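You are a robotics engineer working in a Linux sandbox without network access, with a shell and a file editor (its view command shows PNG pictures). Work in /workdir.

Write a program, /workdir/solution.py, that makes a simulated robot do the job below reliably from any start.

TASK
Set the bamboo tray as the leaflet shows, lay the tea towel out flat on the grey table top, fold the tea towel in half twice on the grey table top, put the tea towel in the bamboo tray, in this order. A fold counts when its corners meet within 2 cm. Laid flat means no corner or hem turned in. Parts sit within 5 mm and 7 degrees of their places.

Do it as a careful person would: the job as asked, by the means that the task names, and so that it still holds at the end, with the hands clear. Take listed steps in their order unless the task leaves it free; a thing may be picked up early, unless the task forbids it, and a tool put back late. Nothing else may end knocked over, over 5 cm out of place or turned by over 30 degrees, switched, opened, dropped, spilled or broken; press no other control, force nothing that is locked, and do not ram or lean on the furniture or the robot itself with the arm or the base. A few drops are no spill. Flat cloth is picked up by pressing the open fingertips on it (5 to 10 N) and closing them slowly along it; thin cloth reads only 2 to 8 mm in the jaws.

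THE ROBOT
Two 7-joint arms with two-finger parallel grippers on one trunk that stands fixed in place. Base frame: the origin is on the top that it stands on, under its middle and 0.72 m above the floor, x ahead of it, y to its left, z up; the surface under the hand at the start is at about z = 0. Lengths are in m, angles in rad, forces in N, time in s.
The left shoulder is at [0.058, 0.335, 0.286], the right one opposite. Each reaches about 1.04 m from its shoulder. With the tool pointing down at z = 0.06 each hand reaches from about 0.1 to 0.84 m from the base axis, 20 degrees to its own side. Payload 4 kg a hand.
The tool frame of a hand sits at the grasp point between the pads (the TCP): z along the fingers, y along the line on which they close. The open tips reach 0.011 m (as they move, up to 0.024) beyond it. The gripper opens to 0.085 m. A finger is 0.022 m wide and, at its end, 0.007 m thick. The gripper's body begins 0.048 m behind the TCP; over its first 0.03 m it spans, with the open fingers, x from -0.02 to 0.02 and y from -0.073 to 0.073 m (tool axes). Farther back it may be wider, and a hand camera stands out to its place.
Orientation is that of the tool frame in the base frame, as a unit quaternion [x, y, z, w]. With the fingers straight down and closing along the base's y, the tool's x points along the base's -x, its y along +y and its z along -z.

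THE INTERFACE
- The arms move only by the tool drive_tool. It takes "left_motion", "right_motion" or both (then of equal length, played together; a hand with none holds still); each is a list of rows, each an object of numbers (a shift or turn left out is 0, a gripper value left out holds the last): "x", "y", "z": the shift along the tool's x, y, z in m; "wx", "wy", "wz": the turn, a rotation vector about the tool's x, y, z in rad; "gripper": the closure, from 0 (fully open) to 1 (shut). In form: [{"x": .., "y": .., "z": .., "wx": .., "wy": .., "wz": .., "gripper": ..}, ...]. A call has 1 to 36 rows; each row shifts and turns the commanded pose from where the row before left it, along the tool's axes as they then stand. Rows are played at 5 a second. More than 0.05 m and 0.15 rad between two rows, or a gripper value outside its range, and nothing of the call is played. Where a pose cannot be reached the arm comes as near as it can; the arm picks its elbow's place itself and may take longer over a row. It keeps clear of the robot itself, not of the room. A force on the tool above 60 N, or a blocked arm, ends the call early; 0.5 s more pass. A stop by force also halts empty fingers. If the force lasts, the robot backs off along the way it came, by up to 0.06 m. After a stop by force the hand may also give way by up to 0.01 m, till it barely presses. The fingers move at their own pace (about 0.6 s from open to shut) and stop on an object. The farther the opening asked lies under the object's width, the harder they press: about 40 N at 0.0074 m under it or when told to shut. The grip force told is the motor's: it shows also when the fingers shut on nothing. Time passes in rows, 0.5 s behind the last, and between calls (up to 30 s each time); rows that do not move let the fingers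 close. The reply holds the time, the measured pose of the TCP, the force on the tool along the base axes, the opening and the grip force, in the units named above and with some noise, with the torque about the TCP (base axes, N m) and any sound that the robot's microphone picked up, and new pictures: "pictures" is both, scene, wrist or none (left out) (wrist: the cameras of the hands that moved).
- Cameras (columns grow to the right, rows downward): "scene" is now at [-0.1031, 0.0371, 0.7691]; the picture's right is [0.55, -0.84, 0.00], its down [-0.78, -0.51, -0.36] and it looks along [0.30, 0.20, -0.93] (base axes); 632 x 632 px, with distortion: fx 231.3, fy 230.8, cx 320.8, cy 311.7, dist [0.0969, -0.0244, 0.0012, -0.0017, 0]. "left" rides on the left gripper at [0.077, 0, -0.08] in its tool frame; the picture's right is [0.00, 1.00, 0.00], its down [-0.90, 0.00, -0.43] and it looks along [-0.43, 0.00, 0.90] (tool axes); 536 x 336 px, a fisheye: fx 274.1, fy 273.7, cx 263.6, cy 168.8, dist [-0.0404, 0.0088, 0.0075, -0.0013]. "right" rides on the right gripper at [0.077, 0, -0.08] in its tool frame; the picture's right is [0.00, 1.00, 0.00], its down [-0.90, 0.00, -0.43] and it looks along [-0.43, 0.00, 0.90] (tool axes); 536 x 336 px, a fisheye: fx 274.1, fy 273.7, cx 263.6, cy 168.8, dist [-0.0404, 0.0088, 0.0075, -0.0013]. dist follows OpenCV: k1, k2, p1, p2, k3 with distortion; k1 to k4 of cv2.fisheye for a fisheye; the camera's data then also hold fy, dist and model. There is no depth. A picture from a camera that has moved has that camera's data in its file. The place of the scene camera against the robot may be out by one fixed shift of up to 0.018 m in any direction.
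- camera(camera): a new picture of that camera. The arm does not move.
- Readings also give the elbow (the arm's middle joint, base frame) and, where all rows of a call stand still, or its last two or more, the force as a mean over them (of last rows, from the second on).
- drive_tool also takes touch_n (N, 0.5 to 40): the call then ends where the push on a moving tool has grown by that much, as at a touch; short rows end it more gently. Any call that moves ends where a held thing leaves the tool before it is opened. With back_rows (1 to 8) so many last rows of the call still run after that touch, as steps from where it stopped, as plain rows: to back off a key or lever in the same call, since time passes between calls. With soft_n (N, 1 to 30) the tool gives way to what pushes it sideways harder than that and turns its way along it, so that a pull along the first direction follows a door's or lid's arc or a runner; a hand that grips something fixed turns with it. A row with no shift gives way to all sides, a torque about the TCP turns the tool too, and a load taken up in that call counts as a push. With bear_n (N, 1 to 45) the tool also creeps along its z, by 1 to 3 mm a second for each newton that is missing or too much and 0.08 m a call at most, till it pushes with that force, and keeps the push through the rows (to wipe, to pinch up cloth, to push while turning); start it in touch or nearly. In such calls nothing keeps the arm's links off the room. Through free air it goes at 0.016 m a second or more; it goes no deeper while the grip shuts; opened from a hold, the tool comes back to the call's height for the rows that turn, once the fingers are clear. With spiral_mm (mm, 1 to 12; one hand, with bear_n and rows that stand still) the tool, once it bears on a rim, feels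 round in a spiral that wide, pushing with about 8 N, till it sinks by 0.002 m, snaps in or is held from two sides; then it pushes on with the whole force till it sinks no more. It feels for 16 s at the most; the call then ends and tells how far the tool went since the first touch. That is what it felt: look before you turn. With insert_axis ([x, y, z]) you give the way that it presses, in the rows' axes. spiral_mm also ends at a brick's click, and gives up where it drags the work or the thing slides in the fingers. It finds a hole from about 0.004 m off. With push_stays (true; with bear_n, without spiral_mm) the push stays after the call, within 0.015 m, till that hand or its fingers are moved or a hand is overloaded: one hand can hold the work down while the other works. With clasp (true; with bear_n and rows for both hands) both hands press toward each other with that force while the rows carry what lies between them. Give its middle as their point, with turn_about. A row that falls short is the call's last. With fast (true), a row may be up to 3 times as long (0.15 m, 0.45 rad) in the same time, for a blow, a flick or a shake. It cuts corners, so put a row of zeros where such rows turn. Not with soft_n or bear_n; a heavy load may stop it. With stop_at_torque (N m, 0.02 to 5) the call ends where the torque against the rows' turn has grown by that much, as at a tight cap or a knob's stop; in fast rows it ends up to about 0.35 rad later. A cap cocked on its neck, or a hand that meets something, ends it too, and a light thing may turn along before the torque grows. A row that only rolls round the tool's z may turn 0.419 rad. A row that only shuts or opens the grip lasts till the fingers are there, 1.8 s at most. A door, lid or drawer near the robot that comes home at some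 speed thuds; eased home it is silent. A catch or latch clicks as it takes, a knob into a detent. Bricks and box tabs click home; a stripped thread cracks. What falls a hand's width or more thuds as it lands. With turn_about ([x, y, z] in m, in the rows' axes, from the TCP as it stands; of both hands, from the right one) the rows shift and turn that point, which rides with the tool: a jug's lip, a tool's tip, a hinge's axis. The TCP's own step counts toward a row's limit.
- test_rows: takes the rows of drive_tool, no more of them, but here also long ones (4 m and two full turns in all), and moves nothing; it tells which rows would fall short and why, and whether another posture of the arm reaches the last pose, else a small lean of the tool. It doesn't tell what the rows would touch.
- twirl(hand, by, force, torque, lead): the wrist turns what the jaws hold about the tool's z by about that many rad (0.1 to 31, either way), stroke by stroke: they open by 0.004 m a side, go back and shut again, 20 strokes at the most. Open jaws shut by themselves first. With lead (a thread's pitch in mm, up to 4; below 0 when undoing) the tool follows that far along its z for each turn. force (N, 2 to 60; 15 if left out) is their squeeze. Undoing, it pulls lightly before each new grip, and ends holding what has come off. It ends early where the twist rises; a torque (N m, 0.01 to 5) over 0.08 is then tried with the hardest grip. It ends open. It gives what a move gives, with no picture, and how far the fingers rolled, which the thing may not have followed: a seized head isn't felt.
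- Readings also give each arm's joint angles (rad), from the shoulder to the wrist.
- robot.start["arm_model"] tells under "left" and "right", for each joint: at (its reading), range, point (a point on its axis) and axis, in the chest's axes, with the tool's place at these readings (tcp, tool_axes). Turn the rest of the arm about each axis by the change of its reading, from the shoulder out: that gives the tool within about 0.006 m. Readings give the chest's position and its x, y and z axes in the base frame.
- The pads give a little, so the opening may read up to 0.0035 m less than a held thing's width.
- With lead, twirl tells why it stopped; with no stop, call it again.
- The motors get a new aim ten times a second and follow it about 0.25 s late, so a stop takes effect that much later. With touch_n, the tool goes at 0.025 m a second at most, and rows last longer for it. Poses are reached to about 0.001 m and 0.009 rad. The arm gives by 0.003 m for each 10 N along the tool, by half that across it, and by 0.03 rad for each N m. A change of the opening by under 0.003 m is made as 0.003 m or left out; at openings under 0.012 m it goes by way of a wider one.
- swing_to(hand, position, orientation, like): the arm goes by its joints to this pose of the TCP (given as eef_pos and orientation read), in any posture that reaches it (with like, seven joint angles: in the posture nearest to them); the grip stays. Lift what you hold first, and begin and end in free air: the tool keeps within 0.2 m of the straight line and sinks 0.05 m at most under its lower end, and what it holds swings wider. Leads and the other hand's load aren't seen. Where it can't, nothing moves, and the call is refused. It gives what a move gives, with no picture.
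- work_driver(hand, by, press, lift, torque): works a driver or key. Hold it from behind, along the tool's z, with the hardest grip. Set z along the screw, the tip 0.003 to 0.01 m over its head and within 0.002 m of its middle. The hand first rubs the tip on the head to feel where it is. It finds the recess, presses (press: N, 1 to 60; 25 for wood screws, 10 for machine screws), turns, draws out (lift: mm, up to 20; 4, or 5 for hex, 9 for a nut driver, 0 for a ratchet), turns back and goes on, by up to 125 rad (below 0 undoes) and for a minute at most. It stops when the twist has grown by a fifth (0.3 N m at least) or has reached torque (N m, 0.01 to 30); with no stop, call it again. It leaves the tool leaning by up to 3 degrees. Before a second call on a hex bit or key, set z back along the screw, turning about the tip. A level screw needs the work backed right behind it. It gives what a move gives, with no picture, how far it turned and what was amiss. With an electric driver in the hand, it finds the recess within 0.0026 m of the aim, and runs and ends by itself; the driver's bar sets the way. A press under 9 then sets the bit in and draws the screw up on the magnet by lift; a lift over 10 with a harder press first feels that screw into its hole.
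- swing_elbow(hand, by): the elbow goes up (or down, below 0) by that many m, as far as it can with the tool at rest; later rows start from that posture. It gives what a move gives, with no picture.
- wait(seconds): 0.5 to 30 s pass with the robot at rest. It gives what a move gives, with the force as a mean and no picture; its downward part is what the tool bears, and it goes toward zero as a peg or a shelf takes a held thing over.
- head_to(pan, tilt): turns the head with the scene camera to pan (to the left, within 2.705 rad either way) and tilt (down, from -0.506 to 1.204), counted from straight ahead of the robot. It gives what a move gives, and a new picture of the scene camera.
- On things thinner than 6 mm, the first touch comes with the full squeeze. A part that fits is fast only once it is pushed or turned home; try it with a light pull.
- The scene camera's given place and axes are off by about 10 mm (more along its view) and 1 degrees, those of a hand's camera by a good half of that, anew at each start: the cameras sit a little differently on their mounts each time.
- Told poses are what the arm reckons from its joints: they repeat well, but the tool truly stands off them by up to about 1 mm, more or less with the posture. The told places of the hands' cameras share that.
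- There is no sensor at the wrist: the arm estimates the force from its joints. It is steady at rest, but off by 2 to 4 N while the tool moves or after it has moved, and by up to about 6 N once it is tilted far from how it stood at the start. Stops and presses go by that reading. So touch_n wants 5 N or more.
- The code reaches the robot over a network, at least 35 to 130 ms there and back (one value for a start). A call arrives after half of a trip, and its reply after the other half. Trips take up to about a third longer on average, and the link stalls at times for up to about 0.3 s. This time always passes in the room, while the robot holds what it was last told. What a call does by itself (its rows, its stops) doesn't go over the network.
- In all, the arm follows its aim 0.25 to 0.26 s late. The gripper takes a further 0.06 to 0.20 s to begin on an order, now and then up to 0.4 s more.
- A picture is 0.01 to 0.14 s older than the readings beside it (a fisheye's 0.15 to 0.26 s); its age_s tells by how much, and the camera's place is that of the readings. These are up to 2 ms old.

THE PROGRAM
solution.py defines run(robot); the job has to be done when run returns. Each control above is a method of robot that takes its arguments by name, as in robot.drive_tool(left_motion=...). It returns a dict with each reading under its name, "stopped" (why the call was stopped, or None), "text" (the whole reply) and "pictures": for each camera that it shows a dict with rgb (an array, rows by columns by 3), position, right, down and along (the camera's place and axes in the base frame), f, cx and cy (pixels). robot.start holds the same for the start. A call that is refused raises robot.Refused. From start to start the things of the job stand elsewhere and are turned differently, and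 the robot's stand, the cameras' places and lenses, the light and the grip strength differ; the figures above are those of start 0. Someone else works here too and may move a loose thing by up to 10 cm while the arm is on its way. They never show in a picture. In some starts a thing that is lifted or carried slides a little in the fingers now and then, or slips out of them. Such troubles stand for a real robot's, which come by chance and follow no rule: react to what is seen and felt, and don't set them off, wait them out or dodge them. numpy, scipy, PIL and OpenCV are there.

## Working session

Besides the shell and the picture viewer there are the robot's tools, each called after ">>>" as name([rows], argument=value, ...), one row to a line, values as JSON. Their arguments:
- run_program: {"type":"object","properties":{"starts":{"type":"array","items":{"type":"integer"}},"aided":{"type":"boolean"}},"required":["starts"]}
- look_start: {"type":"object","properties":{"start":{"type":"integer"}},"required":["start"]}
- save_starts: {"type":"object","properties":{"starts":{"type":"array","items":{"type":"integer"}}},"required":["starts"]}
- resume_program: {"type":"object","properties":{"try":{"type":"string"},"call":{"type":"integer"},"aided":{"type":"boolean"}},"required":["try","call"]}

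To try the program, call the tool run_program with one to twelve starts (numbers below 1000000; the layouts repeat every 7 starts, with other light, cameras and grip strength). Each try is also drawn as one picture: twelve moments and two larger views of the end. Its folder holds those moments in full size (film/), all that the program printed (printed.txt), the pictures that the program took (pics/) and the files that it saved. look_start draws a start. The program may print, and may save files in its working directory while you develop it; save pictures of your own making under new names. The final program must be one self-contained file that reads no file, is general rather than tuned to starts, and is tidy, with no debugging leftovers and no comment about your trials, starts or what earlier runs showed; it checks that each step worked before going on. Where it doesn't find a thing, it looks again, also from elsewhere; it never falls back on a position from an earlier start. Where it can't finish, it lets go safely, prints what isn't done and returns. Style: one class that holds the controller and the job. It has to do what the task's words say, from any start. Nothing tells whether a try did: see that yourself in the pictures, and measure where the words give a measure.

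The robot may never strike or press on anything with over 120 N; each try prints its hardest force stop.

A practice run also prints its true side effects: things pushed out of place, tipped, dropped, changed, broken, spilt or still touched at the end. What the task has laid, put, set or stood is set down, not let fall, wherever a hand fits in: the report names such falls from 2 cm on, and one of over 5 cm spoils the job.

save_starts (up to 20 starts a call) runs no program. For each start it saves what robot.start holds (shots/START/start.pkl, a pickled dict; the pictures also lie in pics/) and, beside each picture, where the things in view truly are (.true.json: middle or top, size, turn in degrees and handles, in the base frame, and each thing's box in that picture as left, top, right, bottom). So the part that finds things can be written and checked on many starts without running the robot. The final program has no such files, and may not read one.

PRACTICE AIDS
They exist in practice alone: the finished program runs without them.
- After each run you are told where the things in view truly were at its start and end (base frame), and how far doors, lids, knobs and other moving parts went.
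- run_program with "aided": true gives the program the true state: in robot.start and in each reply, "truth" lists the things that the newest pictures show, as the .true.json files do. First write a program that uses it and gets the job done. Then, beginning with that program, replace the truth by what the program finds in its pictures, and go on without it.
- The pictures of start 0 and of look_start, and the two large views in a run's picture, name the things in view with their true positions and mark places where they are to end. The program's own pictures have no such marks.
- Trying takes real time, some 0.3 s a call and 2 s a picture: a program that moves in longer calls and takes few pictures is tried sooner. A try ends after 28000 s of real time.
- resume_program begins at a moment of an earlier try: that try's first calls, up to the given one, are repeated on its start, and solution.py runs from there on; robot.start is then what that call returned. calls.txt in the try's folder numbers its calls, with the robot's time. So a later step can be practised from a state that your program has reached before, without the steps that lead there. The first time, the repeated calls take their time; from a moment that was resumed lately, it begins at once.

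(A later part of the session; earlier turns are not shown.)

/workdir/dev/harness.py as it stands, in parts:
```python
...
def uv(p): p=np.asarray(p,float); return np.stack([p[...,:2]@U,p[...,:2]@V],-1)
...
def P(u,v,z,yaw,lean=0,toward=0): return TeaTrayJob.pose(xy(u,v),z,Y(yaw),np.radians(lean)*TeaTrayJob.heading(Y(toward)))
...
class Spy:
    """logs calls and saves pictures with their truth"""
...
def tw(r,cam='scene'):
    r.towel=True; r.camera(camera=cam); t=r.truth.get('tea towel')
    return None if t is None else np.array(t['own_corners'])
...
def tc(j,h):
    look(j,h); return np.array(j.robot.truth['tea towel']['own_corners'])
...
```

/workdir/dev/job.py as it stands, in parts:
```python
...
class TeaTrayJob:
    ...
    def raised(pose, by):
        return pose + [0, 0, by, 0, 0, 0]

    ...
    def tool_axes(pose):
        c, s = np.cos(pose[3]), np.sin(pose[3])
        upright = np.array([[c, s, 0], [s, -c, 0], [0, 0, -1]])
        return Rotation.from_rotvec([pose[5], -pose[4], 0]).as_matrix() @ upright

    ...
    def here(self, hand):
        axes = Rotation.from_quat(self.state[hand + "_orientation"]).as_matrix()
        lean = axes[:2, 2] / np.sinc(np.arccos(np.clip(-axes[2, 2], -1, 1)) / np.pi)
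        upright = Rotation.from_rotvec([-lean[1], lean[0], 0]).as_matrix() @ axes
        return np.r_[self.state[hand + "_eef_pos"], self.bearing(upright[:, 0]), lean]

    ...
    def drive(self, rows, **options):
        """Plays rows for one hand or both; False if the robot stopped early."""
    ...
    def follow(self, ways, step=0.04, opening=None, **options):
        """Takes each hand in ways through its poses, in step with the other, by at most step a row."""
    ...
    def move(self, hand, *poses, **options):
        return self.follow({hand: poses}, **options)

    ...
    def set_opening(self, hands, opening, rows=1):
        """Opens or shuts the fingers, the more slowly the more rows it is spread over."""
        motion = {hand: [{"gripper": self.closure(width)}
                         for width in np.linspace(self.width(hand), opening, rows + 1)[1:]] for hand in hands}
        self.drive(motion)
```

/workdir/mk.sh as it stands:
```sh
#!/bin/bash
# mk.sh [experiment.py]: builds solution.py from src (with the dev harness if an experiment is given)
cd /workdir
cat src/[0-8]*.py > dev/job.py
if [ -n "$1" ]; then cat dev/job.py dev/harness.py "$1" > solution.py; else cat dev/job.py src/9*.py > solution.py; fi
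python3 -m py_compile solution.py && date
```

```bash
cd /workdir; cat dev/harness.py; cat dev/e16.py; cat dev/show.sh; cat dev/geo.py
```

```text
import pickle, time
U=np.array([1,1])/2**.5; V=np.array([-1,1])/2**.5
def uv(p): p=np.asarray(p,float); return np.stack([p[...,:2]@U,p[...,:2]@V],-1)
def uvz(p): p=np.asarray(p,float); return np.concatenate([uv(p),p[...,2:3]],-1)
def xy(u,v): return u*U+v*V
def Y(a): return np.radians(a+45)
def P(u,v,z,yaw,lean=0,toward=0): return TeaTrayJob.pose(xy(u,v),z,Y(yaw),np.radians(lean)*TeaTrayJob.heading(Y(toward)))
def r3(a,n=3): return np.round(np.asarray(a,float),n).tolist()
LOG=open('log.txt','w')
def log(*a): print(*a,file=LOG,flush=True)
class Spy:
    """logs calls and saves pictures with their truth"""
    def __init__(s,robot):
        s._r=robot; s.Refused=robot.Refused; s.n=0; s.truth={t['name']:t for t in robot.start.get('truth',[])}; s.last=robot.start
        s.start=dict(robot.start); s.start.setdefault('arm_model',ARM); s.job=None; s.t0=time.time()
        pickle.dump(s.start,open('start.pkl','wb'))
    def __getattr__(s,name):
        f=getattr(s._r,name)
        def g(**k):
            s.n+=1
            try: r=f(**k)
            except s.Refused as e: log(s.n,name,'REFUSED',e); raise
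            if r.get('pictures'):
                s.truth={t['name']:t for t in r.get('truth',[])}
                for c,pic in r['pictures'].items():
                    pickle.dump(dict(pic=pic,cam=c,truth=r.get('truth'),state={k:v for k,v in s.last.items() if k not in('pictures','truth','arm_model','text')},mount=getattr(s.job,'mount',None)),open(f'p{s.n:04d}_{c}.pkl','wb'))
                t=s.truth.get('tea towel')
                log(s.n,name,k.get('camera'),*(['towel',r3(uvz(t['own_corners'])),t['lies_open'],t['top_z']] if t and s.towel else []))
            if 'left_eef_pos' in r and name!='test_rows':
                s.last=r
                hs=[h for h in HANDS if h+'_motion' in k or k.get('hand')==h]
                if name!='camera':
                  log(s.n,name,'t%.0f/%.0f'%(r['time_s'],time.time()-s.t0),{a:b for a,b in k.items() if 'motion' not in a and a not in('position','orientation','like','hand')} or '',
                    *[f"{h[0]}{r3(uvz(r[h+'_eef_pos']),4)} w{r[h+'_width']} F{r[h+'_wrist_force']} q{r3(r[h+'_joint angles'],1)}" for h in hs],(r['stopped'] or '')[:150],
                    *[l[:140] for l in r['text'].split('\n') if ('sound' in l or 'short' in l or 'heard' in l or 'spiral' in l)])
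            return r
        return g
    towel=False
ARM={'left': {'at': [-0.3831, 0.41539, 0.44942, 1.47061, -0.18186, 1.29748, -2.29197], 'range': [[-3.05433, 3.05433], [-2.19911, 2.19911], [-3.05433, 3.05433], [0.03491, 2.53073], [-3.05433, 3.05433], [-2.04204, 2.04204], [-3.05433, 3.05433]], 'point': [[0.06, 0.33, -0.1283], [0.058, 0.335, 0.0], [0.1343, 0.3726, 0.1925], [0.2176, 0.4, 0.3839], [0.3547, 0.5462, 0.3265], [0.4223, 0.6226, 0.2979], [0.4222, 0.6226, 0.1304]], 'axis': [[0.0, 0.0, -1.0], [-0.3738, 0.9275, 0.0], [0.3743, 0.1508, 0.915], [-0.7054, 0.6868, 0.1753], [0.6364, 0.7226, -0.2701], [-0.7502, 0.6612, 0.0013], [-0.0011, 0.0007, -1.0]], 'slides': [False, False, False, False, False, False, False], 'tcp': [0.4221, 0.6227, -0.0116], 'tool_axes': [[-1.0, 0.0012, 0.0011], [0.0012, 1.0, 0.0007], [-0.0011, 0.0007, -1.0]]}, 'right': {'at': [0.89989, 0.48293, 0.01361, 1.36886, -0.00628, 1.2877, 2.25531], 'range': [[-3.05433, 3.05433], [-2.19911, 2.19911], [-3.05433, 3.05433], [0.03491, 2.53073], [-3.05433, 3.05433], [-2.04204, 2.04204], [-3.05433, 3.05433]], 'point': [[0.06, -0.33, -0.1283], [0.0642, -0.3333, 0.0], [0.1299, -0.2608, 0.1864], [0.1857, -0.1803, 0.3726], [0.3075, -0.0211, 0.3148], [0.3717, 0.0578, 0.2855], [0.3718, 0.0582, 0.118]], 'axis': [[0.0, 0.0, 1.0], [-0.7832, 0.6217, 0.0], [-0.2887, -0.3637, -0.8857], [-0.7757, 0.6311, -0.0063], [-0.6078, -0.7442, 0.2772], [-0.7746, 0.6325, -0.0003], [-0.0017, -0.0016, 1.0]], 'slides': [False, False, False, False, False, False, False], 'tcp': [0.3721, 0.0584, -0.024], 'tool_axes': [[-1.0, 0.0002, -0.0017], [0.0002, 1.0, 0.0016], [0.0017, 0.0016, -1.0]]}}
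def tw(r,cam='scene'):
    r.towel=True; r.camera(camera=cam); t=r.truth.get('tea towel')
    return None if t is None else np.array(t['own_corners'])
def look(j,h):
    j.robot.towel=True; j.state=j.robot.wait(seconds=0.5); j.robot.camera(camera=h)
def pinch(j,ps,op=0.04,force=7):
    j.follow({h:[np.r_[p[:2],0.07,p[3:]],np.r_[p[:2],0.034,p[3:]]] for h,p in ps.items()},opening=op)
    for h,p in ps.items():
        j.move(h,np.r_[p[:2],0.01,p[3:]],step=0.004,touch_n=5)
        j.drive({h:[dict(gripper=float(g)) for g in np.linspace(j.closure(op),1,6)[1:]]+[{}]},bear_n=force)
def cp(j,h,c,i,k,m,along=0.02,inw=0.015,flip=False):
    """pinch pose at corner i, hem toward k, other hem toward m"""
    a=c[k,:2]-c[i,:2]; a/=np.linalg.norm(a); b=np.array([-a[1],a[0]]); b*=np.sign(b@(c[m,:2]-c[i,:2]))
    yaw=j.bearing(a if a@U>0 else -a)
    return j.reachable(h,j.pose(c[i,:2]+along*a+inw*b,0.025,yaw))
def hp(j,h,corner,a,body,along=0.02,inw=0.013,pref=0):
    """pinch pose: corner, hem direction a, a point on the body side"""
    a=a[:2]/np.linalg.norm(a[:2]); b=np.array([-a[1],a[0]]); b*=np.sign(b@(body[:2]-corner[:2]))
    yaw=j.bearing(a)+(np.pi if h=='left' else 0)*0+pref
    return j.reachable(h,j.pose(corner[:2]+along*a+inw*b,0.025,yaw))
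def lay(j,drop,vend,uc=0.305,travel=None):
    L,R=HANDS; r=j.robot; a,b=j.here(L),j.here(R); d=a[:2]-b[:2]; span=np.linalg.norm(d); rot=j.wrap(Y(0)-j.bearing(d))
    yl,yr=a[3]+rot,b[3]+rot; v0=vend-(travel or drop+0.06)
    def at(v,z,span): return {L:j.reachable(L,j.pose(xy(uc+span/2,v),z,yl)),R:j.reachable(R,j.pose(xy(uc-span/2,v),z,yr))}
    def go(ps,**k): return j.follow({h:[p[h] for p in ps] for h in HANDS},**k)
    go([{L:j.raised(a,0.08),R:j.raised(b,0.08)},at(v0,drop+0.04,span-0.01)])
    go([at(v0,drop+0.04,span+0.1)],step=0.002,touch_n=5)
    span=np.linalg.norm(j.here(L)[:2]-j.here(R)[:2])-0.006; log('span',span); tw(r)
    go([at(v0+0.03,drop+0.01,span),at(v0+0.3*(vend-v0),0.85*drop,span),at(v0+0.7*(vend-v0),0.4*drop,span),at(vend,0.034,span)],step=0.03)
    tw(r); j.set_opening([L,R],0.04)
    j.follow({L:[j.raised(j.here(L),0.06),P(0.55,-0.08,0.25,0)],R:[j.raised(j.here(R),0.06),P(0.3,-0.13,0.3,0)]},opening=0.085)
    look(j,R); return tw(r)
def pinch2(j,ps,op=0.024,force=8):
    j.follow({h:[np.r_[p[:2],0.07,p[3:]],np.r_[p[:2],0.036,p[3:]]] for h,p in ps.items()},opening=op)
    j.follow({h:[np.r_[p[:2],0.029,p[3:]]] for h,p in ps.items()},step=0.004,touch_n=5)
    j.drive({h:[{},{},{}]+[dict(gripper=float(g)) for g in np.linspace(j.closure(op),1,5)[1:]]+[{}] for h in ps},bear_n=force)
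    if min(j.width(h) for h in ps)<0.0006: raise SystemExit('missed')
def tc(j,h):
    look(j,h); return np.array(j.robot.truth['tea towel']['own_corners'])
def fold(j,ends,H,lean,zend=0.034):
    S={h:j.here(h) for h in ends}; ways={}
    for h,e in ends.items():
        s=S[h]; d=e-s[:2]; n=d/np.linalg.norm(d)
        ways[h]=[j.reachable(h,j.pose(s[:2]+d*t,zend+H*z,s[3],-n*np.radians(lean)*k)) for t,z,k in [(0.1,0.25,0),(0.3,0.8,0),(0.5,1,0.3),(0.75,0.75,0.7),(0.93,0.3,1),(1,0,1)]]
    j.follow(ways,step=0.02); tw(j.robot)
    j.set_opening(list(ends),0.025,2)
    j.follow({h:[j.here(h)+np.r_[-0.045*j.tool_axes(j.here(h))[:,2],0,0,0]] for h in ends},step=0.02)
def lay3(j,drop,end,way,travel):
    """lays along table yaw `way`, the hands' middle ending at end (u,v)"""
    L,R=HANDS; r=j.robot; a,b=j.here(L),j.here(R); d=a[:2]-b[:2]; span=np.linalg.norm(d)
    n=j.heading(Y(way)); t=j.heading(Y(90 if way==0 else 0)); rot=j.wrap(j.bearing(t)-j.bearing(d)); yl,yr=a[3]+rot,b[3]+rot; e=xy(*end)
    def at(k,z,span): c=e-n*travel*(1-k); return {L:j.reachable(L,j.pose(c+t*span/2,z,yl)),R:j.reachable(R,j.pose(c-t*span/2,z,yr))}
    def go(ps,**k): return j.follow({h:[p[h] for p in ps] for h in HANDS},**k)
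    go([{L:j.raised(a,0.08),R:j.raised(b,0.08)},at(0.4,drop+0.04,span-0.01),at(0,drop+0.04,span-0.01)])
    go([at(0,drop+0.04,span+0.1)],step=0.002,touch_n=5)
    span=np.linalg.norm(j.here(L)[:2]-j.here(R)[:2])-0.006; log('span',span); tw(r)
    go([at(0.1,drop+0.01,span),at(0.3,0.85*drop,span),at(0.5,0.63*drop,span),at(0.7,0.4*drop,span),at(1,0.034,span)],step=0.03)
    j.set_opening([L,R],0.04)
    j.follow({h:[j.raised(j.here(h),0.08)] for h in HANDS})
    return tw(r)
def run(robot):
    r=Spy(robot); j=r.job=TeaTrayJob(r); L='left'; R='right'
    c=tw(r)
    pinch2(j,{R:hp(j,R,c[0],c[3]-c[0],c[1],0.018,0.014),L:hp(j,L,c[3],c[0]-c[3],c[1],0.018,0.014)},0.036)
    c=tw(r)
    fold(j,{L:c[2,:2]-0.018*V+0.02*U,R:c[1,:2]+0.018*V+0.02*U},0.105,18)
    j.follow({L:[P(0.3,-0.08,0.2,-90),P(0.65,0.0,0.25,-90)],R:[P(0.3,-0.3,0.2,0)]},opening=0.085); j.move(R,P(0.28,-0.2,0.25,-90)); c=tc(j,R)
    m=uv((c[1]+c[0])/2); u=m[0]+0.062
    j.move(R,P(u,m[1]+0.06,0.04,-90)); j.move(R,P(u,m[1]+0.06,0.0,-90),step=0.004,touch_n=5); j.drive({R:[{},{}]},bear_n=4)
    j.move(R,P(u,-0.3575-0.026+0.06,j.here(R)[2],-90),step=0.008,bear_n=4)
    j.move(R,j.raised(j.here(R),0.05),P(u,-0.35,0.15,-90)); c=tc(j,R)
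    j.move(R,P(u,-0.46,0.1,0,45,90),P(u-0.01,-0.43,0.012,0,78,90),opening=0.045); tc(j,R)
    j.move(R,P(u-0.01,-0.386,0.007,0,78,90),step=0.015); j.set_opening([R],0,3); c=tc(j,R)
    e=uv((c[2]+c[3])/2)[1]-0.024
    j.move(R,*[P(u-0.01,v,z,0,l,90) for v,z,l in[(-0.37,0.05,60),(-0.31,0.13,40),(-0.19,0.18,15),(-0.09,0.14,0),(e-0.02,0.075,0),(e,0.036,0)]],step=0.02); tc(j,R)
    j.set_opening([R],0.04,2); j.move(R,j.raised(j.here(R),0.05),step=0.02)
    j.move(R,P(u,-0.1,0.18,-90),opening=0.085); tc(j,R)
#!/bin/bash
# show.sh cols scale [dir]: log + montage of the newest run's own pictures
cd /workdir; R=${3:-$(ls -d runs/*|tail -1)}; date; echo $R
grep -v " wait " $R/log.txt | sed 's/drive_tool//; s/stopped in row \([0-9]*\) (\([a-z]*\) hand): the force on the tool.*/touch\1/' | sed "s, q\[[^]]*\],,g" | cut -c1-260
python3 - "$R" $1 $2 <<'PY'
import sys,glob,pickle,cv2,numpy as np
R,cols,sc=sys.argv[1],int(sys.argv[2]),float(sys.argv[3]); ims=[]
for f in sorted(glob.glob(R+'/p0*.pkl')):
    d=pickle.load(open(f,'rb')); im=d['pic']['rgb'][...,::-1]
    if d['cam']=='scene': im=cv2.resize(im[175:385,190:525],(536,336),interpolation=cv2.INTER_CUBIC)
    im=cv2.resize(im,None,fx=sc,fy=sc,interpolation=cv2.INTER_AREA); cv2.putText(im,f.split('/')[-1][:-4],(4,14),0,0.5,(0,255,255),1); ims.append(im)
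while len(ims)%cols: ims.append(ims[0]*0)
cv2.imwrite('v/a.png',np.vstack([np.hstack(ims[i:i+cols]) for i in range(0,len(ims),cols)]))
PY
import numpy as np, cv2, pickle, json
from scipy.spatial.transform import Rotation as Rot
def project(pic,P):
    P=np.asarray(P,float)
    d=P-np.asarray(pic['position'])
    x=d@np.asarray(pic['right']); y=d@np.asarray(pic['down']); z=d@np.asarray(pic['along'])
    k=pic['dist']
    if pic['model']=='fisheye':
        r=np.hypot(x,y)+1e-12; t=np.arctan2(r,z); t2=t*t
        td=t*(1+t2*(k[0]+t2*(k[1]+t2*(k[2]+t2*k[3]))))
        a,b=x/r*td,y/r*td; bad=t>1.25
    else:
        bad=z<0.01; z=np.where(bad,1,z)
        a,b=x/z,y/z; r2=a*a+b*b; bad|=r2>3.5
        g=1+k[0]*r2+k[1]*r2*r2+k[4]*r2**3
        a,b=a*g+2*k[2]*a*b+k[3]*(r2+2*a*a), b*g+k[2]*(r2+2*b*b)+2*k[3]*a*b
    u=pic['f']*a+pic['cx']; v=pic['fy']*b+pic['cy']
    return np.stack([np.where(bad,-99,u),np.where(bad,-99,v)],-1)
U=np.array([1,1,0])/2**.5; V=np.array([-1,1,0])/2**.5
def uv(p): p=np.asarray(p,float); return np.stack([p[...,:2]@U[:2],p[...,:2]@V[:2]],-1)
def xy(u,v,z=0): return u*U+v*V+np.array([0,0,z])
def top(pic,u0,u1,v0,v1,res,z=0):
    us=np.arange(u0,u1,res); vs=np.arange(v1,v0,-res)
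    uu,vv=np.meshgrid(us,vs)
    P=uu[...,None]*U+vv[...,None]*V; P[...,2]=z
    m=project(pic,P).astype(np.float32)
    return cv2.remap(pic['rgb'],m[...,0],m[...,1],cv2.INTER_CUBIC)
def load(f):
    pic=json.load(open(f[:-4]+'.json')); pic['rgb']=cv2.imread(f)[...,::-1].copy(); return pic
def fk(m,q,chest=np.array([0,0,0.2859])):
    R=np.eye(3); t=np.zeros(3); pts=[]; axs=[]
    for p,a,q0,qq in zip(m['point'],m['axis'],m['at'],q):
        p=np.array(p);a=np.array(a)/np.linalg.norm(a)
        pts.append(R@p+t+chest); axs.append(R@a)
        r=Rot.from_rotvec(a*(qq-q0)).as_matrix()
        t=R@(p-r@p)+t; R=R@r
    return R@np.array(m['tcp'])+t+chest, R@np.array(m['tool_axes']).T, np.array(pts), np.array(axs)
```

```bash
cd /workdir; cat > dev/e17.py <<'EOF'
def run(robot):
    r=Spy(robot); j=r.job=TeaTrayJob(r); L='left'; R='right'
    j.follow({L:[P(0.3,-0.08,0.2,-90),P(0.65,0.0,0.25,-90)],R:[P(0.3,-0.3,0.2,0),P(0.3,-0.25,0.22,-45)]},opening=0.085); j.move(R,P(0.28,-0.2,0.25,-90)); c=tc(j,R)
    m=uv((c[1]+c[0])/2); u=m[0]+0.062
    j.move(R,P(u,m[1]+0.06,0.04,-90)); j.move(R,P(u,m[1]+0.06,0.0,-90),step=0.004,touch_n=5); j.drive({R:[{},{}]},bear_n=4)
    j.move(R,P(u,-0.3575-0.026+0.06,j.here(R)[2],-90),step=0.008,bear_n=4)
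    j.move(R,j.raised(j.here(R),0.05),P(u,-0.35,0.15,-90)); c=tc(j,R)
    j.move(R,P(u,-0.46,0.1,0,45,90),P(u-0.01,-0.43,0.012,0,78,90),opening=0.045); tc(j,R)
    j.move(R,P(u-0.01,-0.386,0.007,0,78,90),step=0.015); j.set_opening([R],0,3); c=tc(j,R)
    e=uv((c[2]+c[3])/2)[1]-0.024
    j.move(R,*[P(u-0.01,v,z,0,l,90) for v,z,l in[(-0.37,0.05,60),(-0.31,0.13,40),(-0.19,0.18,15),(-0.09,0.14,0),(e-0.02,0.075,0),(e,0.036,0)]],step=0.02); tc(j,R)
    j.set_opening([R],0.04,2); j.move(R,j.raised(j.here(R),0.05),step=0.02)
    j.move(R,P(u,-0.1,0.18,-90),opening=0.085); tc(j,R)
EOF
./mk.sh dev/e17.py; tail -5 runs/025_start5/calls.txt
```

```text
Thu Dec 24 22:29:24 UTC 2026
285 421.8 s camera
286 426.5 s drive_tool
287 426.6 s camera
288 427.8 s drive_tool
289 429.1 s drive_tool
```

>>> resume_program(try="025_start5", call=289, aided=true)

```text
start 5: the program ran to its end; ended at 473 s after 26 calls; force stops 0; side effects: none; picture: runs/026_start5/film.png
truly, at the start (base frame, m): brewing cup middle [0.388, 0.118, 0.037], turned 35.0 degrees; steel infuser middle [0.258, 0.025, 0.032], turned 35.0 degrees; china lid middle [0.379, 0.01, 0.021], turned 35.0 degrees; tasting bowl middle [0.306, -0.042, 0.027], turned 35.0 degrees; sample jar middle [0.446, 0.054, 0.032], turned 35.0 degrees; sand timer middle [0.32, 0.075, 0.042], turned 35.0 degrees; tea towel middle [0.588, 0.655, 0.017], its own corners [[0.648, 0.542, 0.001], [0.746, 0.611, 0.001], [0.558, 0.821, 0.001], [0.446, 0.727, 0.001]], 43% lying open; grey table top top [0.235, 0.289, 0.0], turned -135.0 degrees; bamboo tray top [0.589, 0.309, 0.006], turned 45.0 degrees; tasting leaflet middle [0.223, 0.575, 0.133], turned 53.0 degrees; short parts board middle [0.346, 0.039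, 0.003], turned 35.0 degrees; bamboo tray middle [0.56, 0.338, 0.012], turned 45.0 degrees
truly, at the end (base frame, m): brewing cup middle [0.427, 0.368, 0.037], turned 82.0 degrees; steel infuser middle [0.428, 0.367, 0.052], turned 77.0 degrees; china lid middle [0.427, 0.367, 0.086], turned 82.0 degrees; tasting bowl middle [0.477, 0.426, 0.032], turned -7.0 degrees; sample jar middle [0.527, 0.473, 0.032], turned 80.0 degrees; sand timer middle [0.564, 0.511, 0.042], turned 37.0 degrees; tea towel middle [0.26, 0.11, 0.005], its own corners [[0.142, 0.136, 0.003], [0.153, 0.13, 0.01], [0.163, 0.137, 0.001], [0.16, 0.134, 0.002]], 27% lying open; grey table top top [0.235, 0.289, 0.0], turned -135.0 degrees; bamboo tray top [0.603, 0.327, 0.006], turned 46.0 degrees; bamboo tray middle [0.573, 0.356, 0.012], turned 46.0 degrees; tasting leaflet middle [0.223, 0.575, 0.133], turned 53.0 degrees; short parts board middle [0.162, -0.173, 0.003], turned 43.0 degrees
truly, parts that move: gift box right front ear turns from 90 (shut) to 0 (open) degrees: -0 at the start, -0 to -0 on the way, -0 at the end; gift box right side turns from 90 (shut) to 0 (open) degrees: -0 at the start, -0 to -0 on the way, -0 at the end; gift box right back ear turns from 90 (shut) to 0 (open) degrees: 0 at the start, 0 to 0 on the way, 0 at the end; gift box front wall turns from 90 (shut) to 0 (open) degrees: -0 at the start, -0 to -0 on the way, -0 at the end; gift box wall top turns from 90 (shut) to 0 (open) degrees: -0 at the start, -0 to -0 on the way, -0 at the end; gift box inner wall turns from 90 (shut) to 0 (open) degrees: -0 at the start, -0 to -0 on the way, -0 at the end
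```

```bash
cd /workdir; dev/show.sh 3 0.9
```

```text
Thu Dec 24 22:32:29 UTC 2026
runs/026_start5
1  t435/4  l[0.6493, 0.0004, 0.2494] w0.0851 F[-0.6, -1.4, 0.3] r[0.3004, -0.2497, 0.2184] w0.0851 F[-0.8, -0.9, -1.8] 
2  t437/6  r[0.2799, -0.1991, 0.2505] w0.0851 F[0.5, 0.1, -1.6] 
4 camera right towel [[0.187, -0.338, 0.013], [0.195, -0.337, 0.001], [0.203, 0.016, 0.013], [0.214, 0.013, 0.023]] 0.51 0.023
5  t440/10  r[0.2524, -0.2782, 0.0405] w0.0851 F[-0.3, -0.3, 0.1] 
6  t442/14 {'touch_n': 5} r[0.2536, -0.2777, 0.0132] w0.0851 F[-0.7, 1.1, 1.7] touch10
7  t444/16 {'bear_n': 4} r[0.2537, -0.2776, 0.0129] w0.0851 F[-0.6, 0.8, 4.5] 
8  t445/22 {'bear_n': 4} r[0.253, -0.3227, 0.0131] w0.0856 F[-1.3, 1.5, 4.1] 
9  t447/24  r[0.2519, -0.3499, 0.148] w0.0851 F[0.1, -0.9, -1.2] 
11 camera right towel [[0.186, -0.383, 0.009], [0.194, -0.381, -0.003], [0.208, -0.025, 0.013], [0.218, -0.029, 0.023]] 0.52 0.023
12  t453/29  r[0.243, -0.4305, 0.012] w0.0451 F[-0.1, -4.7, -0.3] 
14 camera right towel [[0.186, -0.383, 0.009], [0.194, -0.381, -0.003], [0.208, -0.025, 0.013], [0.218, -0.029, 0.023]] 0.52 0.023
15  t455/32  r[0.2433, -0.3854, 0.0075] w0.0451 F[0.1, -4.8, -2.0] 
16  t457/36  r[0.2434, -0.3858, 0.0076] w0.0029 F[-1.6, -3.9, -0.1] 
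18 camera right towel [[0.187, -0.383, 0.01], [0.196, -0.381, -0.001], [0.208, -0.025, 0.013], [0.218, -0.029, 0.023]] 0.52 0.023
19  t464/62  r[0.2437, -0.0504, 0.0343] w0.0029 F[0.0, -0.8, 1.8] 
21 camera right towel [[0.199, -0.029, 0.037], [0.2, -0.059, 0.033], [0.214, -0.018, 0.004], [0.211, -0.02, 0.012]] 0.27 0.037
22  t467/70  r[0.2438, -0.0508, 0.0346] w0.0396 F[0.5, -0.8, -0.1] 
23  t468/73  r[0.2437, -0.0508, 0.0846] w0.0396 F[-0.5, -0.3, -0.1] 
24  t472/76  r[0.2532, -0.1002, 0.1806] w0.0851 F[0.6, -0.2, -2.0] 
26 camera right towel [[0.197, -0.004, 0.003], [0.2, -0.016, 0.01], [0.212, -0.018, 0.001], [0.208, -0.018, 0.002]] 0.27 0.026
```

View /workdir/v/a.png

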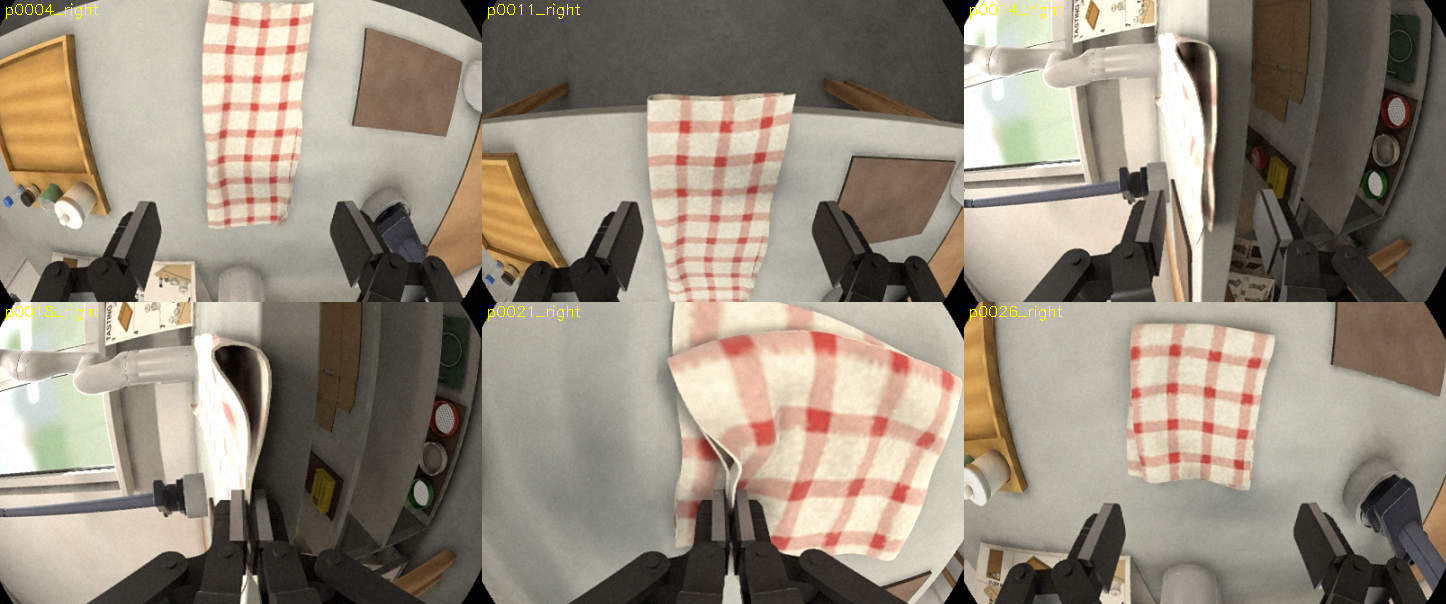

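```bash
cd /workdir; cat > dev/e18.py <<'EOF'
def run(robot):
    r=Spy(robot); j=r.job=TeaTrayJob(r); L='left'; R='right'
    c=tc(j,R); u=0.268; vs=-0.195
    j.move(R,P(u,vs+0.06,0.05,-90)); j.move(R,P(u,vs+0.06,0.0,-90),step=0.004,touch_n=5); j.drive({R:[{},{}]},bear_n=4)
    j.move(R,P(u,-0.3575-0.03+0.06,j.here(R)[2],-90),step=0.012,bear_n=4)
    j.move(R,j.raised(j.here(R),0.05),P(u,-0.3,0.15,-90)); c=tc(j,R)
    j.move(R,P(u,-0.46,0.1,0,45,90),P(u,-0.43,0.016,0,78,90),opening=0.055); tc(j,R)
    j.move(R,P(u,-0.386,0.009,0,78,90),step=0.015); j.set_opening([R],0,3); c=tc(j,R)
    j.move(R,P(u,-0.37,0.08,0,65,90),P(u,-0.3,0.2,0,50,90),step=0.02); tw(r)
    j.move(R,P(0.45,-0.24,0.22,-45,50,45),P(0.66,-0.2,0.21,-90,52,0)); tc(j,R); tw(r)
    j.move(R,P(0.65,-0.2,0.15,-90,52,0),P(0.61,-0.2,0.08,-90,50,0),step=0.02); tw(r)
    j.move(R,P(0.56,-0.2,0.035,-90,42,0),step=0.02); tc(j,R);tw(r)
    j.set_opening([R],0.03,2)
    j.move(R,j.here(R)+np.r_[-0.05*j.tool_axes(j.here(R))[:,2],0,0,0],step=0.02)
    j.move(R,P(0.5,-0.2,0.18,-90,25,0),opening=0.085); tc(j,R)
EOF
./mk.sh dev/e18.py; tail -2 runs/026_start5/calls.txt
```

```text
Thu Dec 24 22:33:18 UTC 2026
314 472.7 s wait
315 472.8 s camera
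```

>>> resume_program(try="026_start5", call=315, aided=true)

```text
start 5: the program ran to its end; ended at 515 s after 33 calls; force stops 0; side effects: none; picture: runs/027_start5/film.png
truly, at the start (base frame, m): brewing cup middle [0.388, 0.118, 0.037], turned 35.0 degrees; steel infuser middle [0.258, 0.025, 0.032], turned 35.0 degrees; china lid middle [0.379, 0.01, 0.021], turned 35.0 degrees; tasting bowl middle [0.306, -0.042, 0.027], turned 35.0 degrees; sample jar middle [0.446, 0.054, 0.032], turned 35.0 degrees; sand timer middle [0.32, 0.075, 0.042], turned 35.0 degrees; tea towel middle [0.588, 0.655, 0.017], its own corners [[0.648, 0.542, 0.001], [0.746, 0.611, 0.001], [0.558, 0.821, 0.001], [0.446, 0.727, 0.001]], 43% lying open; grey table top top [0.235, 0.289, 0.0], turned -135.0 degrees; bamboo tray top [0.589, 0.309, 0.006], turned 45.0 degrees; tasting leaflet middle [0.223, 0.575, 0.133], turned 53.0 degrees; short parts board middle [0.346, 0.039, 0.003], turned 35.0 degrees; bamboo tray middle [0.56, 0.338, 0.012], turned 45.0 degrees
truly, at the end (base frame, m): brewing cup middle [0.426, 0.366, 0.037], turned 81.0 degrees; steel infuser middle [0.426, 0.365, 0.052], turned 76.0 degrees; china lid middle [0.425, 0.366, 0.086], turned 81.0 degrees; tasting bowl middle [0.476, 0.424, 0.032], turned -8.0 degrees; sample jar middle [0.527, 0.47, 0.032], turned 80.0 degrees; sand timer middle [0.565, 0.507, 0.042], turned 36.0 degrees; tea towel middle [0.572, 0.286, 0.016], its own corners [[0.584, 0.397, 0.007], [0.584, 0.388, 0.013], [0.578, 0.363, 0.007], [0.575, 0.372, 0.009]], 23% lying open; grey table top top [0.235, 0.289, 0.0], turned -135.0 degrees; bamboo tray top [0.601, 0.323, 0.006], turned 45.0 degrees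; bamboo tray middle [0.572, 0.352, 0.012], turned 45.0 degrees; tasting leaflet middle [0.223, 0.575, 0.133], turned 53.0 degrees
truly, parts that move: gift box right front ear turns from 90 (shut) to 0 (open) degrees: -0 at the start, -0 to -0 on the way, -0 at the end; gift box right side turns from 90 (shut) to 0 (open) degrees: -0 at the start, -0 to -0 on the way, -0 at the end; gift box right back ear turns from 90 (shut) to 0 (open) degrees: 0 at the start, 0 to 0 on the way, 0 at the end
```

```bash
cd /workdir; dev/show.sh 4 0.7
```

```text
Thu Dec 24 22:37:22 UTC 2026
runs/027_start5
2 camera right towel [[0.197, -0.004, 0.003], [0.2, -0.016, 0.01], [0.212, -0.018, 0.001], [0.208, -0.018, 0.002]] 0.27 0.026
3  t476/3  r[0.2681, -0.1356, 0.0495] w0.0847 F[-0.6, -0.1, -0.8] 
4  t478/8 {'touch_n': 5} r[0.2684, -0.1351, 0.0152] w0.0851 F[-0.2, -0.9, 1.7] touch12
5  t479/11 {'bear_n': 4} r[0.2684, -0.1351, 0.0149] w0.0851 F[-0.1, -1.1, 3.4] 
6  t483/23 {'bear_n': 4} r[0.2683, -0.3272, 0.0148] w0.0851 F[-1.8, 2.6, 3.8] 
7  t485/26  r[0.2676, -0.3003, 0.1481] w0.0851 F[-1.0, -0.5, -1.8] 
9 camera right towel [[0.196, -0.197, 0.003], [0.2, -0.209, 0.011], [0.211, -0.21, 0.001], [0.208, -0.211, 0.002]] 0.27 0.024
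10  t490/31  r[0.2679, -0.4308, 0.0175] w0.0548 F[0.4, -4.0, -1.5] 
12 camera right towel [[0.196, -0.197, 0.003], [0.2, -0.209, 0.011], [0.211, -0.21, 0.001], [0.208, -0.211, 0.002]] 0.27 0.024
13  t493/34  r[0.2686, -0.3855, 0.0097] w0.0548 F[0.0, -4.8, -1.6] 
14  t495/38  r[0.2686, -0.3857, 0.0096] w0.0044 F[-0.1, -4.8, -1.6] 
16 camera right towel [[0.196, -0.197, 0.003], [0.2, -0.209, 0.011], [0.211, -0.21, 0.001], [0.208, -0.211, 0.002]] 0.27 0.024
17  t499/56  r[0.2673, -0.2998, 0.1992] w0.0044 F[0.0, -2.4, -3.3] 
18 camera scene towel [[0.202, -0.25, 0.019], [0.206, -0.247, 0.033], [0.22, -0.267, 0.028], [0.211, -0.257, 0.033]] 0.1 0.201
19  t503/75  r[0.6609, -0.2009, 0.212] w0.004 F[-1.6, -2.6, -0.6] 
21 camera right towel [[0.705, -0.138, 0.03], [0.709, -0.143, 0.045], [0.689, -0.156, 0.04], [0.699, -0.147, 0.044]] 0.1 0.213
22 camera scene towel [[0.708, -0.138, 0.031], [0.711, -0.143, 0.046], [0.691, -0.155, 0.04], [0.701, -0.146, 0.045]] 0.1 0.213
23  t507/91  r[0.6099, -0.1986, 0.08] w0.004 F[-1.8, -1.5, 2.5] 
24 camera scene towel [[0.699, -0.129, 0.008], [0.692, -0.134, 0.015], [0.67, -0.15, 0.007], [0.675, -0.141, 0.01]] 0.16 0.082
25  t508/99  r[0.5595, -0.2009, 0.0354] w0.004 F[-1.5, -1.2, 2.1] 
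27 camera right towel [[0.697, -0.129, 0.007], [0.69, -0.136, 0.013], [0.669, -0.15, 0.007], [0.673, -0.141, 0.009]] 0.21 0.043
28 camera scene towel [[0.697, -0.129, 0.007], [0.69, -0.136, 0.013], [0.669, -0.15, 0.007], [0.673, -0.141, 0.009]] 0.21 0.043
29  t511/112  r[0.5611, -0.2007, 0.0377] w0.0293 F[-0.5, 0.1, 1.4] 
30  t512/117  r[0.5264, -0.2008, 0.0718] w0.0299 F[-1.1, -1.5, -1.4] 
31  t514/118  r[0.5, -0.1999, 0.1801] w0.0847 F[-1.8, -1.4, -1.1] 
33 camera right towel [[0.694, -0.132, 0.007], [0.687, -0.139, 0.013], [0.665, -0.152, 0.007], [0.67, -0.144, 0.009]] 0.23 0.039
```

View /workdir/v/a.png

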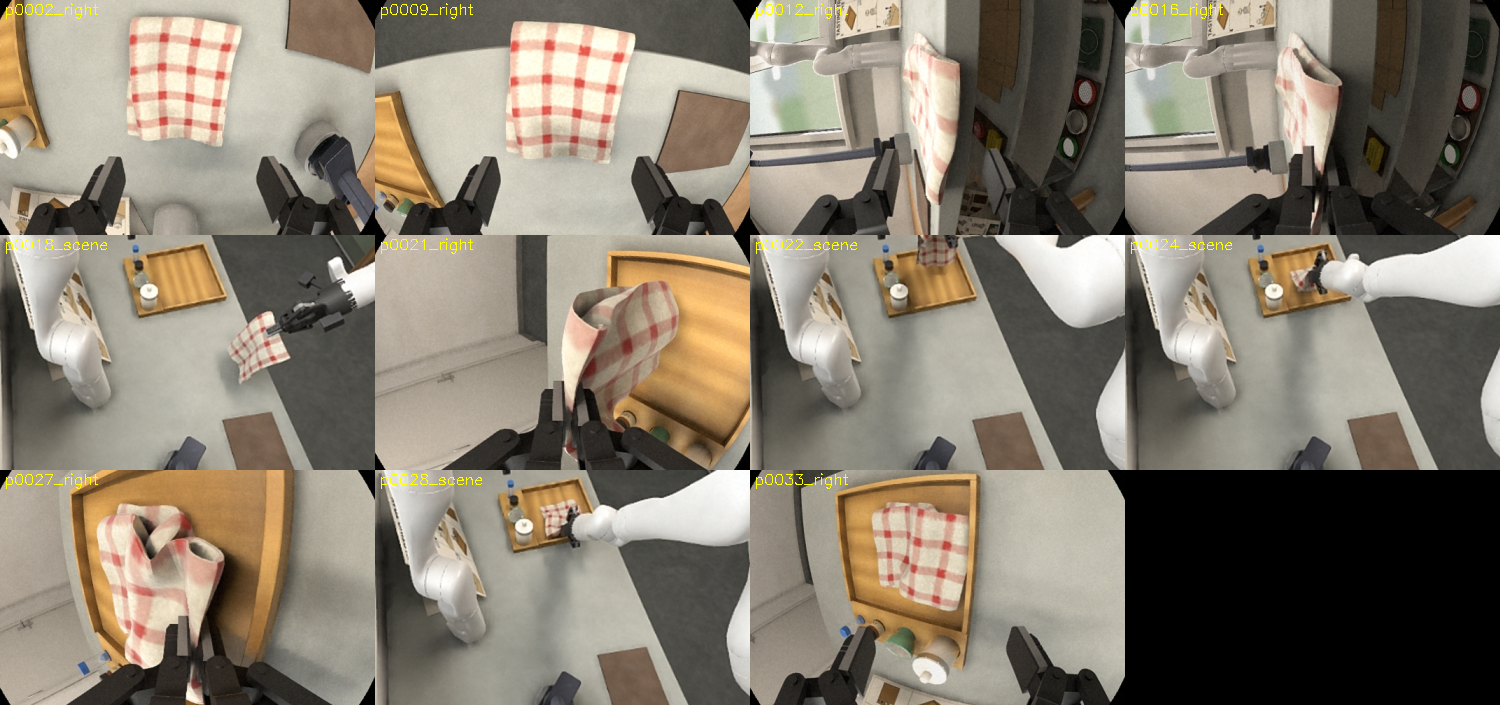

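```bash
cd /workdir; cat > dev/e19.py <<'EOF'
def run(robot):
    r=Spy(robot); j=r.job=TeaTrayJob(r); L='left'; R='right'; u=0.268
    j.move(R,P(u,-0.37,0.08,0,70,90),P(u,-0.3,0.19,0,65,90),P(0.45,-0.24,0.22,-45,65,45),P(0.72,-0.185,0.21,-90,65,0),step=0.03); tc(j,R)
    j.move(R,P(0.70,-0.185,0.185,-90,65,0),P(0.66,-0.185,0.15,-90,65,0),P(0.62,-0.185,0.105,-90,62,0),step=0.02); tw(r)
    j.move(R,P(0.59,-0.185,0.07,-90,55,0),P(0.565,-0.185,0.04,-90,45,0),step=0.02); tc(j,R);tw(r)
    j.set_opening([R],0.025,2)
    j.move(R,j.here(R)+np.r_[-0.05*j.tool_axes(j.here(R))[:,2],0,0,0],step=0.02)
    j.move(R,P(0.5,-0.2,0.18,-90,25,0),opening=0.085); tc(j,R)
EOF
./mk.sh dev/e19.py; grep -n "^33[0-2] " runs/027_start5/calls.txt
```

```text
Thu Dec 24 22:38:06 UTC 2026
330:330 496.1 s wait
331:331 496.1 s camera
332:332 498.9 s drive_tool
```

>>> resume_program(try="027_start5", call=331, aided=true)

```text
start 5: the program ran to its end; ended at 514 s after 14 calls; force stops 0; side effects: none; picture: runs/028_start5/film.png
truly, at the start (base frame, m): brewing cup middle [0.388, 0.118, 0.037], turned 35.0 degrees; steel infuser middle [0.258, 0.025, 0.032], turned 35.0 degrees; china lid middle [0.379, 0.01, 0.021], turned 35.0 degrees; tasting bowl middle [0.306, -0.042, 0.027], turned 35.0 degrees; sample jar middle [0.446, 0.054, 0.032], turned 35.0 degrees; sand timer middle [0.32, 0.075, 0.042], turned 35.0 degrees; tea towel middle [0.588, 0.655, 0.017], its own corners [[0.648, 0.542, 0.001], [0.746, 0.611, 0.001], [0.558, 0.821, 0.001], [0.446, 0.727, 0.001]], 43% lying open; grey table top top [0.235, 0.289, 0.0], turned -135.0 degrees; bamboo tray top [0.589, 0.309, 0.006], turned 45.0 degrees; tasting leaflet middle [0.223, 0.575, 0.133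], turned 53.0 degrees; short parts board middle [0.346, 0.039, 0.003], turned 35.0 degrees; bamboo tray middle [0.56, 0.338, 0.012], turned 45.0 degrees
truly, at the end (base frame, m): brewing cup middle [0.427, 0.368, 0.037], turned 82.0 degrees; steel infuser middle [0.428, 0.367, 0.052], turned 77.0 degrees; china lid middle [0.427, 0.367, 0.086], turned 82.0 degrees; tasting bowl middle [0.477, 0.426, 0.032], turned -7.0 degrees; sample jar middle [0.527, 0.473, 0.032], turned 80.0 degrees; sand timer middle [0.564, 0.511, 0.042], turned 37.0 degrees; tea towel middle [0.573, 0.315, 0.013], its own corners [[0.6, 0.434, 0.007], [0.599, 0.426, 0.012], [0.579, 0.397, 0.007], [0.58, 0.405, 0.009]], 28% lying open; grey table top top [0.235, 0.289, 0.0], turned -135.0 degrees; bamboo tray top [0.603, 0.327, 0.006], turned 46.0 degrees; bamboo tray middle [0.573, 0.356, 0.012], turned 46.0 degrees; tasting leaflet middle [0.223, 0.575, 0.133], turned 53.0 degrees
truly, parts that move: gift box right front ear turns from 90 (shut) to 0 (open) degrees: -0 at the start, -0 to -0 on the way, -0 at the end; gift box right side turns from 90 (shut) to 0 (open) degrees: -0 at the start, -0 to -0 on the way, -0 at the end; gift box right back ear turns from 90 (shut) to 0 (open) degrees: 0 at the start, 0 to 0 on the way, 0 at the end
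```

```bash
cd /workdir; dev/show.sh 3 0.7
```

```text
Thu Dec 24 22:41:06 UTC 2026
runs/028_start5
1  t502/31  r[0.7192, -0.1863, 0.2099] w0.004 F[-2.7, -2.4, 0.0] 
3 camera right towel [[0.774, -0.127, 0.035], [0.779, -0.131, 0.052], [0.752, -0.141, 0.044], [0.767, -0.134, 0.05]] 0.1 0.213
4  t506/46  r[0.6202, -0.1838, 0.1046] w0.004 F[-1.1, -0.7, 0.0] 
5 camera scene towel [[0.731, -0.117, 0.007], [0.725, -0.121, 0.013], [0.69, -0.129, 0.007], [0.697, -0.124, 0.009]] 0.18 0.107
6  t508/55  r[0.5651, -0.185, 0.0412] w0.004 F[-1.4, -1.9, 0.7] 
8 camera right towel [[0.733, -0.117, 0.007], [0.726, -0.122, 0.012], [0.69, -0.129, 0.007], [0.697, -0.123, 0.009]] 0.25 0.044
9 camera scene towel [[0.733, -0.117, 0.007], [0.726, -0.122, 0.012], [0.69, -0.129, 0.007], [0.697, -0.123, 0.009]] 0.25 0.044
10  t510/68  r[0.5651, -0.1851, 0.041] w0.0253 F[-1.4, -1.5, 0.6] 
11  t512/72  r[0.5297, -0.1859, 0.0761] w0.0253 F[-1.5, -0.8, 0.3] 
12  t513/73  r[0.5002, -0.199, 0.1801] w0.0847 F[-1.3, -0.8, 0.0] 
14 camera right towel [[0.731, -0.117, 0.007], [0.725, -0.122, 0.012], [0.69, -0.129, 0.007], [0.697, -0.124, 0.009]] 0.28 0.027
```

View /workdir/v/a.png

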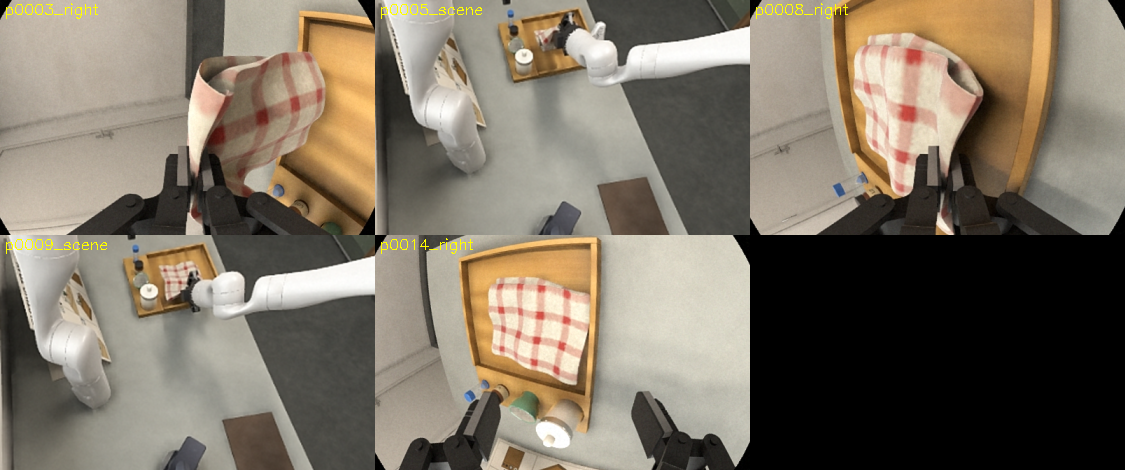

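```bash
cd /workdir; cat > dev/e20.py <<'EOF'
def run(robot):
    r=Spy(robot); j=r.job=TeaTrayJob(r); L='left'; R='right'
    u=0.27; v=-0.09
    j.move(R,P(u,v,0.05,-90)); j.move(R,P(u,v,0.0,-90),step=0.004,touch_n=5); j.drive({R:[{},{}]},bear_n=4); z=j.here(R)[2]
    j.move(R,P(u,v-0.09,z,0),P(u,v-0.18,z,90),P(u,-0.3835+0.072,z,90),step=0.02,bear_n=4)
    j.move(R,j.raised(j.here(R),0.05),P(u,-0.3,0.17,0)); c=tc(j,R)
    j.move(R,P(u,-0.46,0.1,0,45,90),P(u,-0.44,0.012,0,78,90),opening=0.065); tc(j,R)
    j.move(R,P(u,-0.386,0.006,0,78,90),step=0.015); j.set_opening([R],0,3); c=tc(j,R)
    j.move(R,P(u,-0.37,0.08,0,70,90),P(u,-0.3,0.19,0,65,90),P(0.45,-0.24,0.23,-45,65,45),P(0.77,-0.185,0.23,-90,65,0),step=0.04); tc(j,R)
    j.move(R,P(0.76,-0.185,0.175,-90,65,0),P(0.70,-0.185,0.16,-90,65,0),P(0.62,-0.185,0.105,-90,62,0),step=0.02); tw(r)
    j.move(R,P(0.59,-0.185,0.07,-90,55,0),P(0.565,-0.185,0.04,-90,45,0),step=0.02); tc(j,R);tw(r)
    j.set_opening([R],0.025,2)
    j.move(R,j.here(R)+np.r_[-0.05*j.tool_axes(j.here(R))[:,2],0,0,0],step=0.02)
    j.move(R,P(0.5,-0.2,0.18,-90,25,0),opening=0.085); tc(j,R)
EOF
./mk.sh dev/e20.py
```

```text
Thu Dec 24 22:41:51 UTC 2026
```

>>> resume_program(try="026_start5", call=315, aided=true)

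```text
start 5: the program ran to its end; ended at 523 s after 29 calls; force stops 0; side effects: none; picture: runs/029_start5/film.png
truly, at the start (base frame, m): brewing cup middle [0.388, 0.118, 0.037], turned 35.0 degrees; steel infuser middle [0.258, 0.025, 0.032], turned 35.0 degrees; china lid middle [0.379, 0.01, 0.021], turned 35.0 degrees; tasting bowl middle [0.306, -0.042, 0.027], turned 35.0 degrees; sample jar middle [0.446, 0.054, 0.032], turned 35.0 degrees; sand timer middle [0.32, 0.075, 0.042], turned 35.0 degrees; tea towel middle [0.588, 0.655, 0.017], its own corners [[0.648, 0.542, 0.001], [0.746, 0.611, 0.001], [0.558, 0.821, 0.001], [0.446, 0.727, 0.001]], 43% lying open; grey table top top [0.235, 0.289, 0.0], turned -135.0 degrees; bamboo tray top [0.589, 0.309, 0.006], turned 45.0 degrees; tasting leaflet middle [0.223, 0.575, 0.133], turned 53.0 degrees; short parts board middle [0.346, 0.039, 0.003], turned 35.0 degrees; bamboo tray middle [0.56, 0.338, 0.012], turned 45.0 degrees
truly, at the end (base frame, m): brewing cup middle [0.427, 0.368, 0.037], turned 82.0 degrees; steel infuser middle [0.428, 0.367, 0.052], turned 77.0 degrees; china lid middle [0.427, 0.367, 0.086], turned 82.0 degrees; tasting bowl middle [0.477, 0.426, 0.032], turned -7.0 degrees; sample jar middle [0.527, 0.473, 0.032], turned 80.0 degrees; sand timer middle [0.564, 0.511, 0.042], turned 37.0 degrees; tea towel middle [0.594, 0.319, 0.01], its own corners [[0.572, 0.2, 0.009], [0.582, 0.212, 0.015], [0.566, 0.222, 0.007], [0.567, 0.219, 0.009]], 29% lying open; grey table top top [0.235, 0.289, 0.0], turned -135.0 degrees; bamboo tray top [0.603, 0.327, 0.006], turned 46.0 degrees; bamboo tray middle [0.573, 0.356, 0.012], turned 46.0 degrees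; tasting leaflet middle [0.223, 0.575, 0.133], turned 53.0 degrees
truly, parts that move: gift box right front ear turns from 90 (shut) to 0 (open) degrees: -0 at the start, -0 to -0 on the way, -0 at the end; gift box right side turns from 90 (shut) to 0 (open) degrees: -0 at the start, -0 to -0 on the way, -0 at the end; gift box right back ear turns from 90 (shut) to 0 (open) degrees: 0 at the start, 0 to 0 on the way, 0 at the end
```

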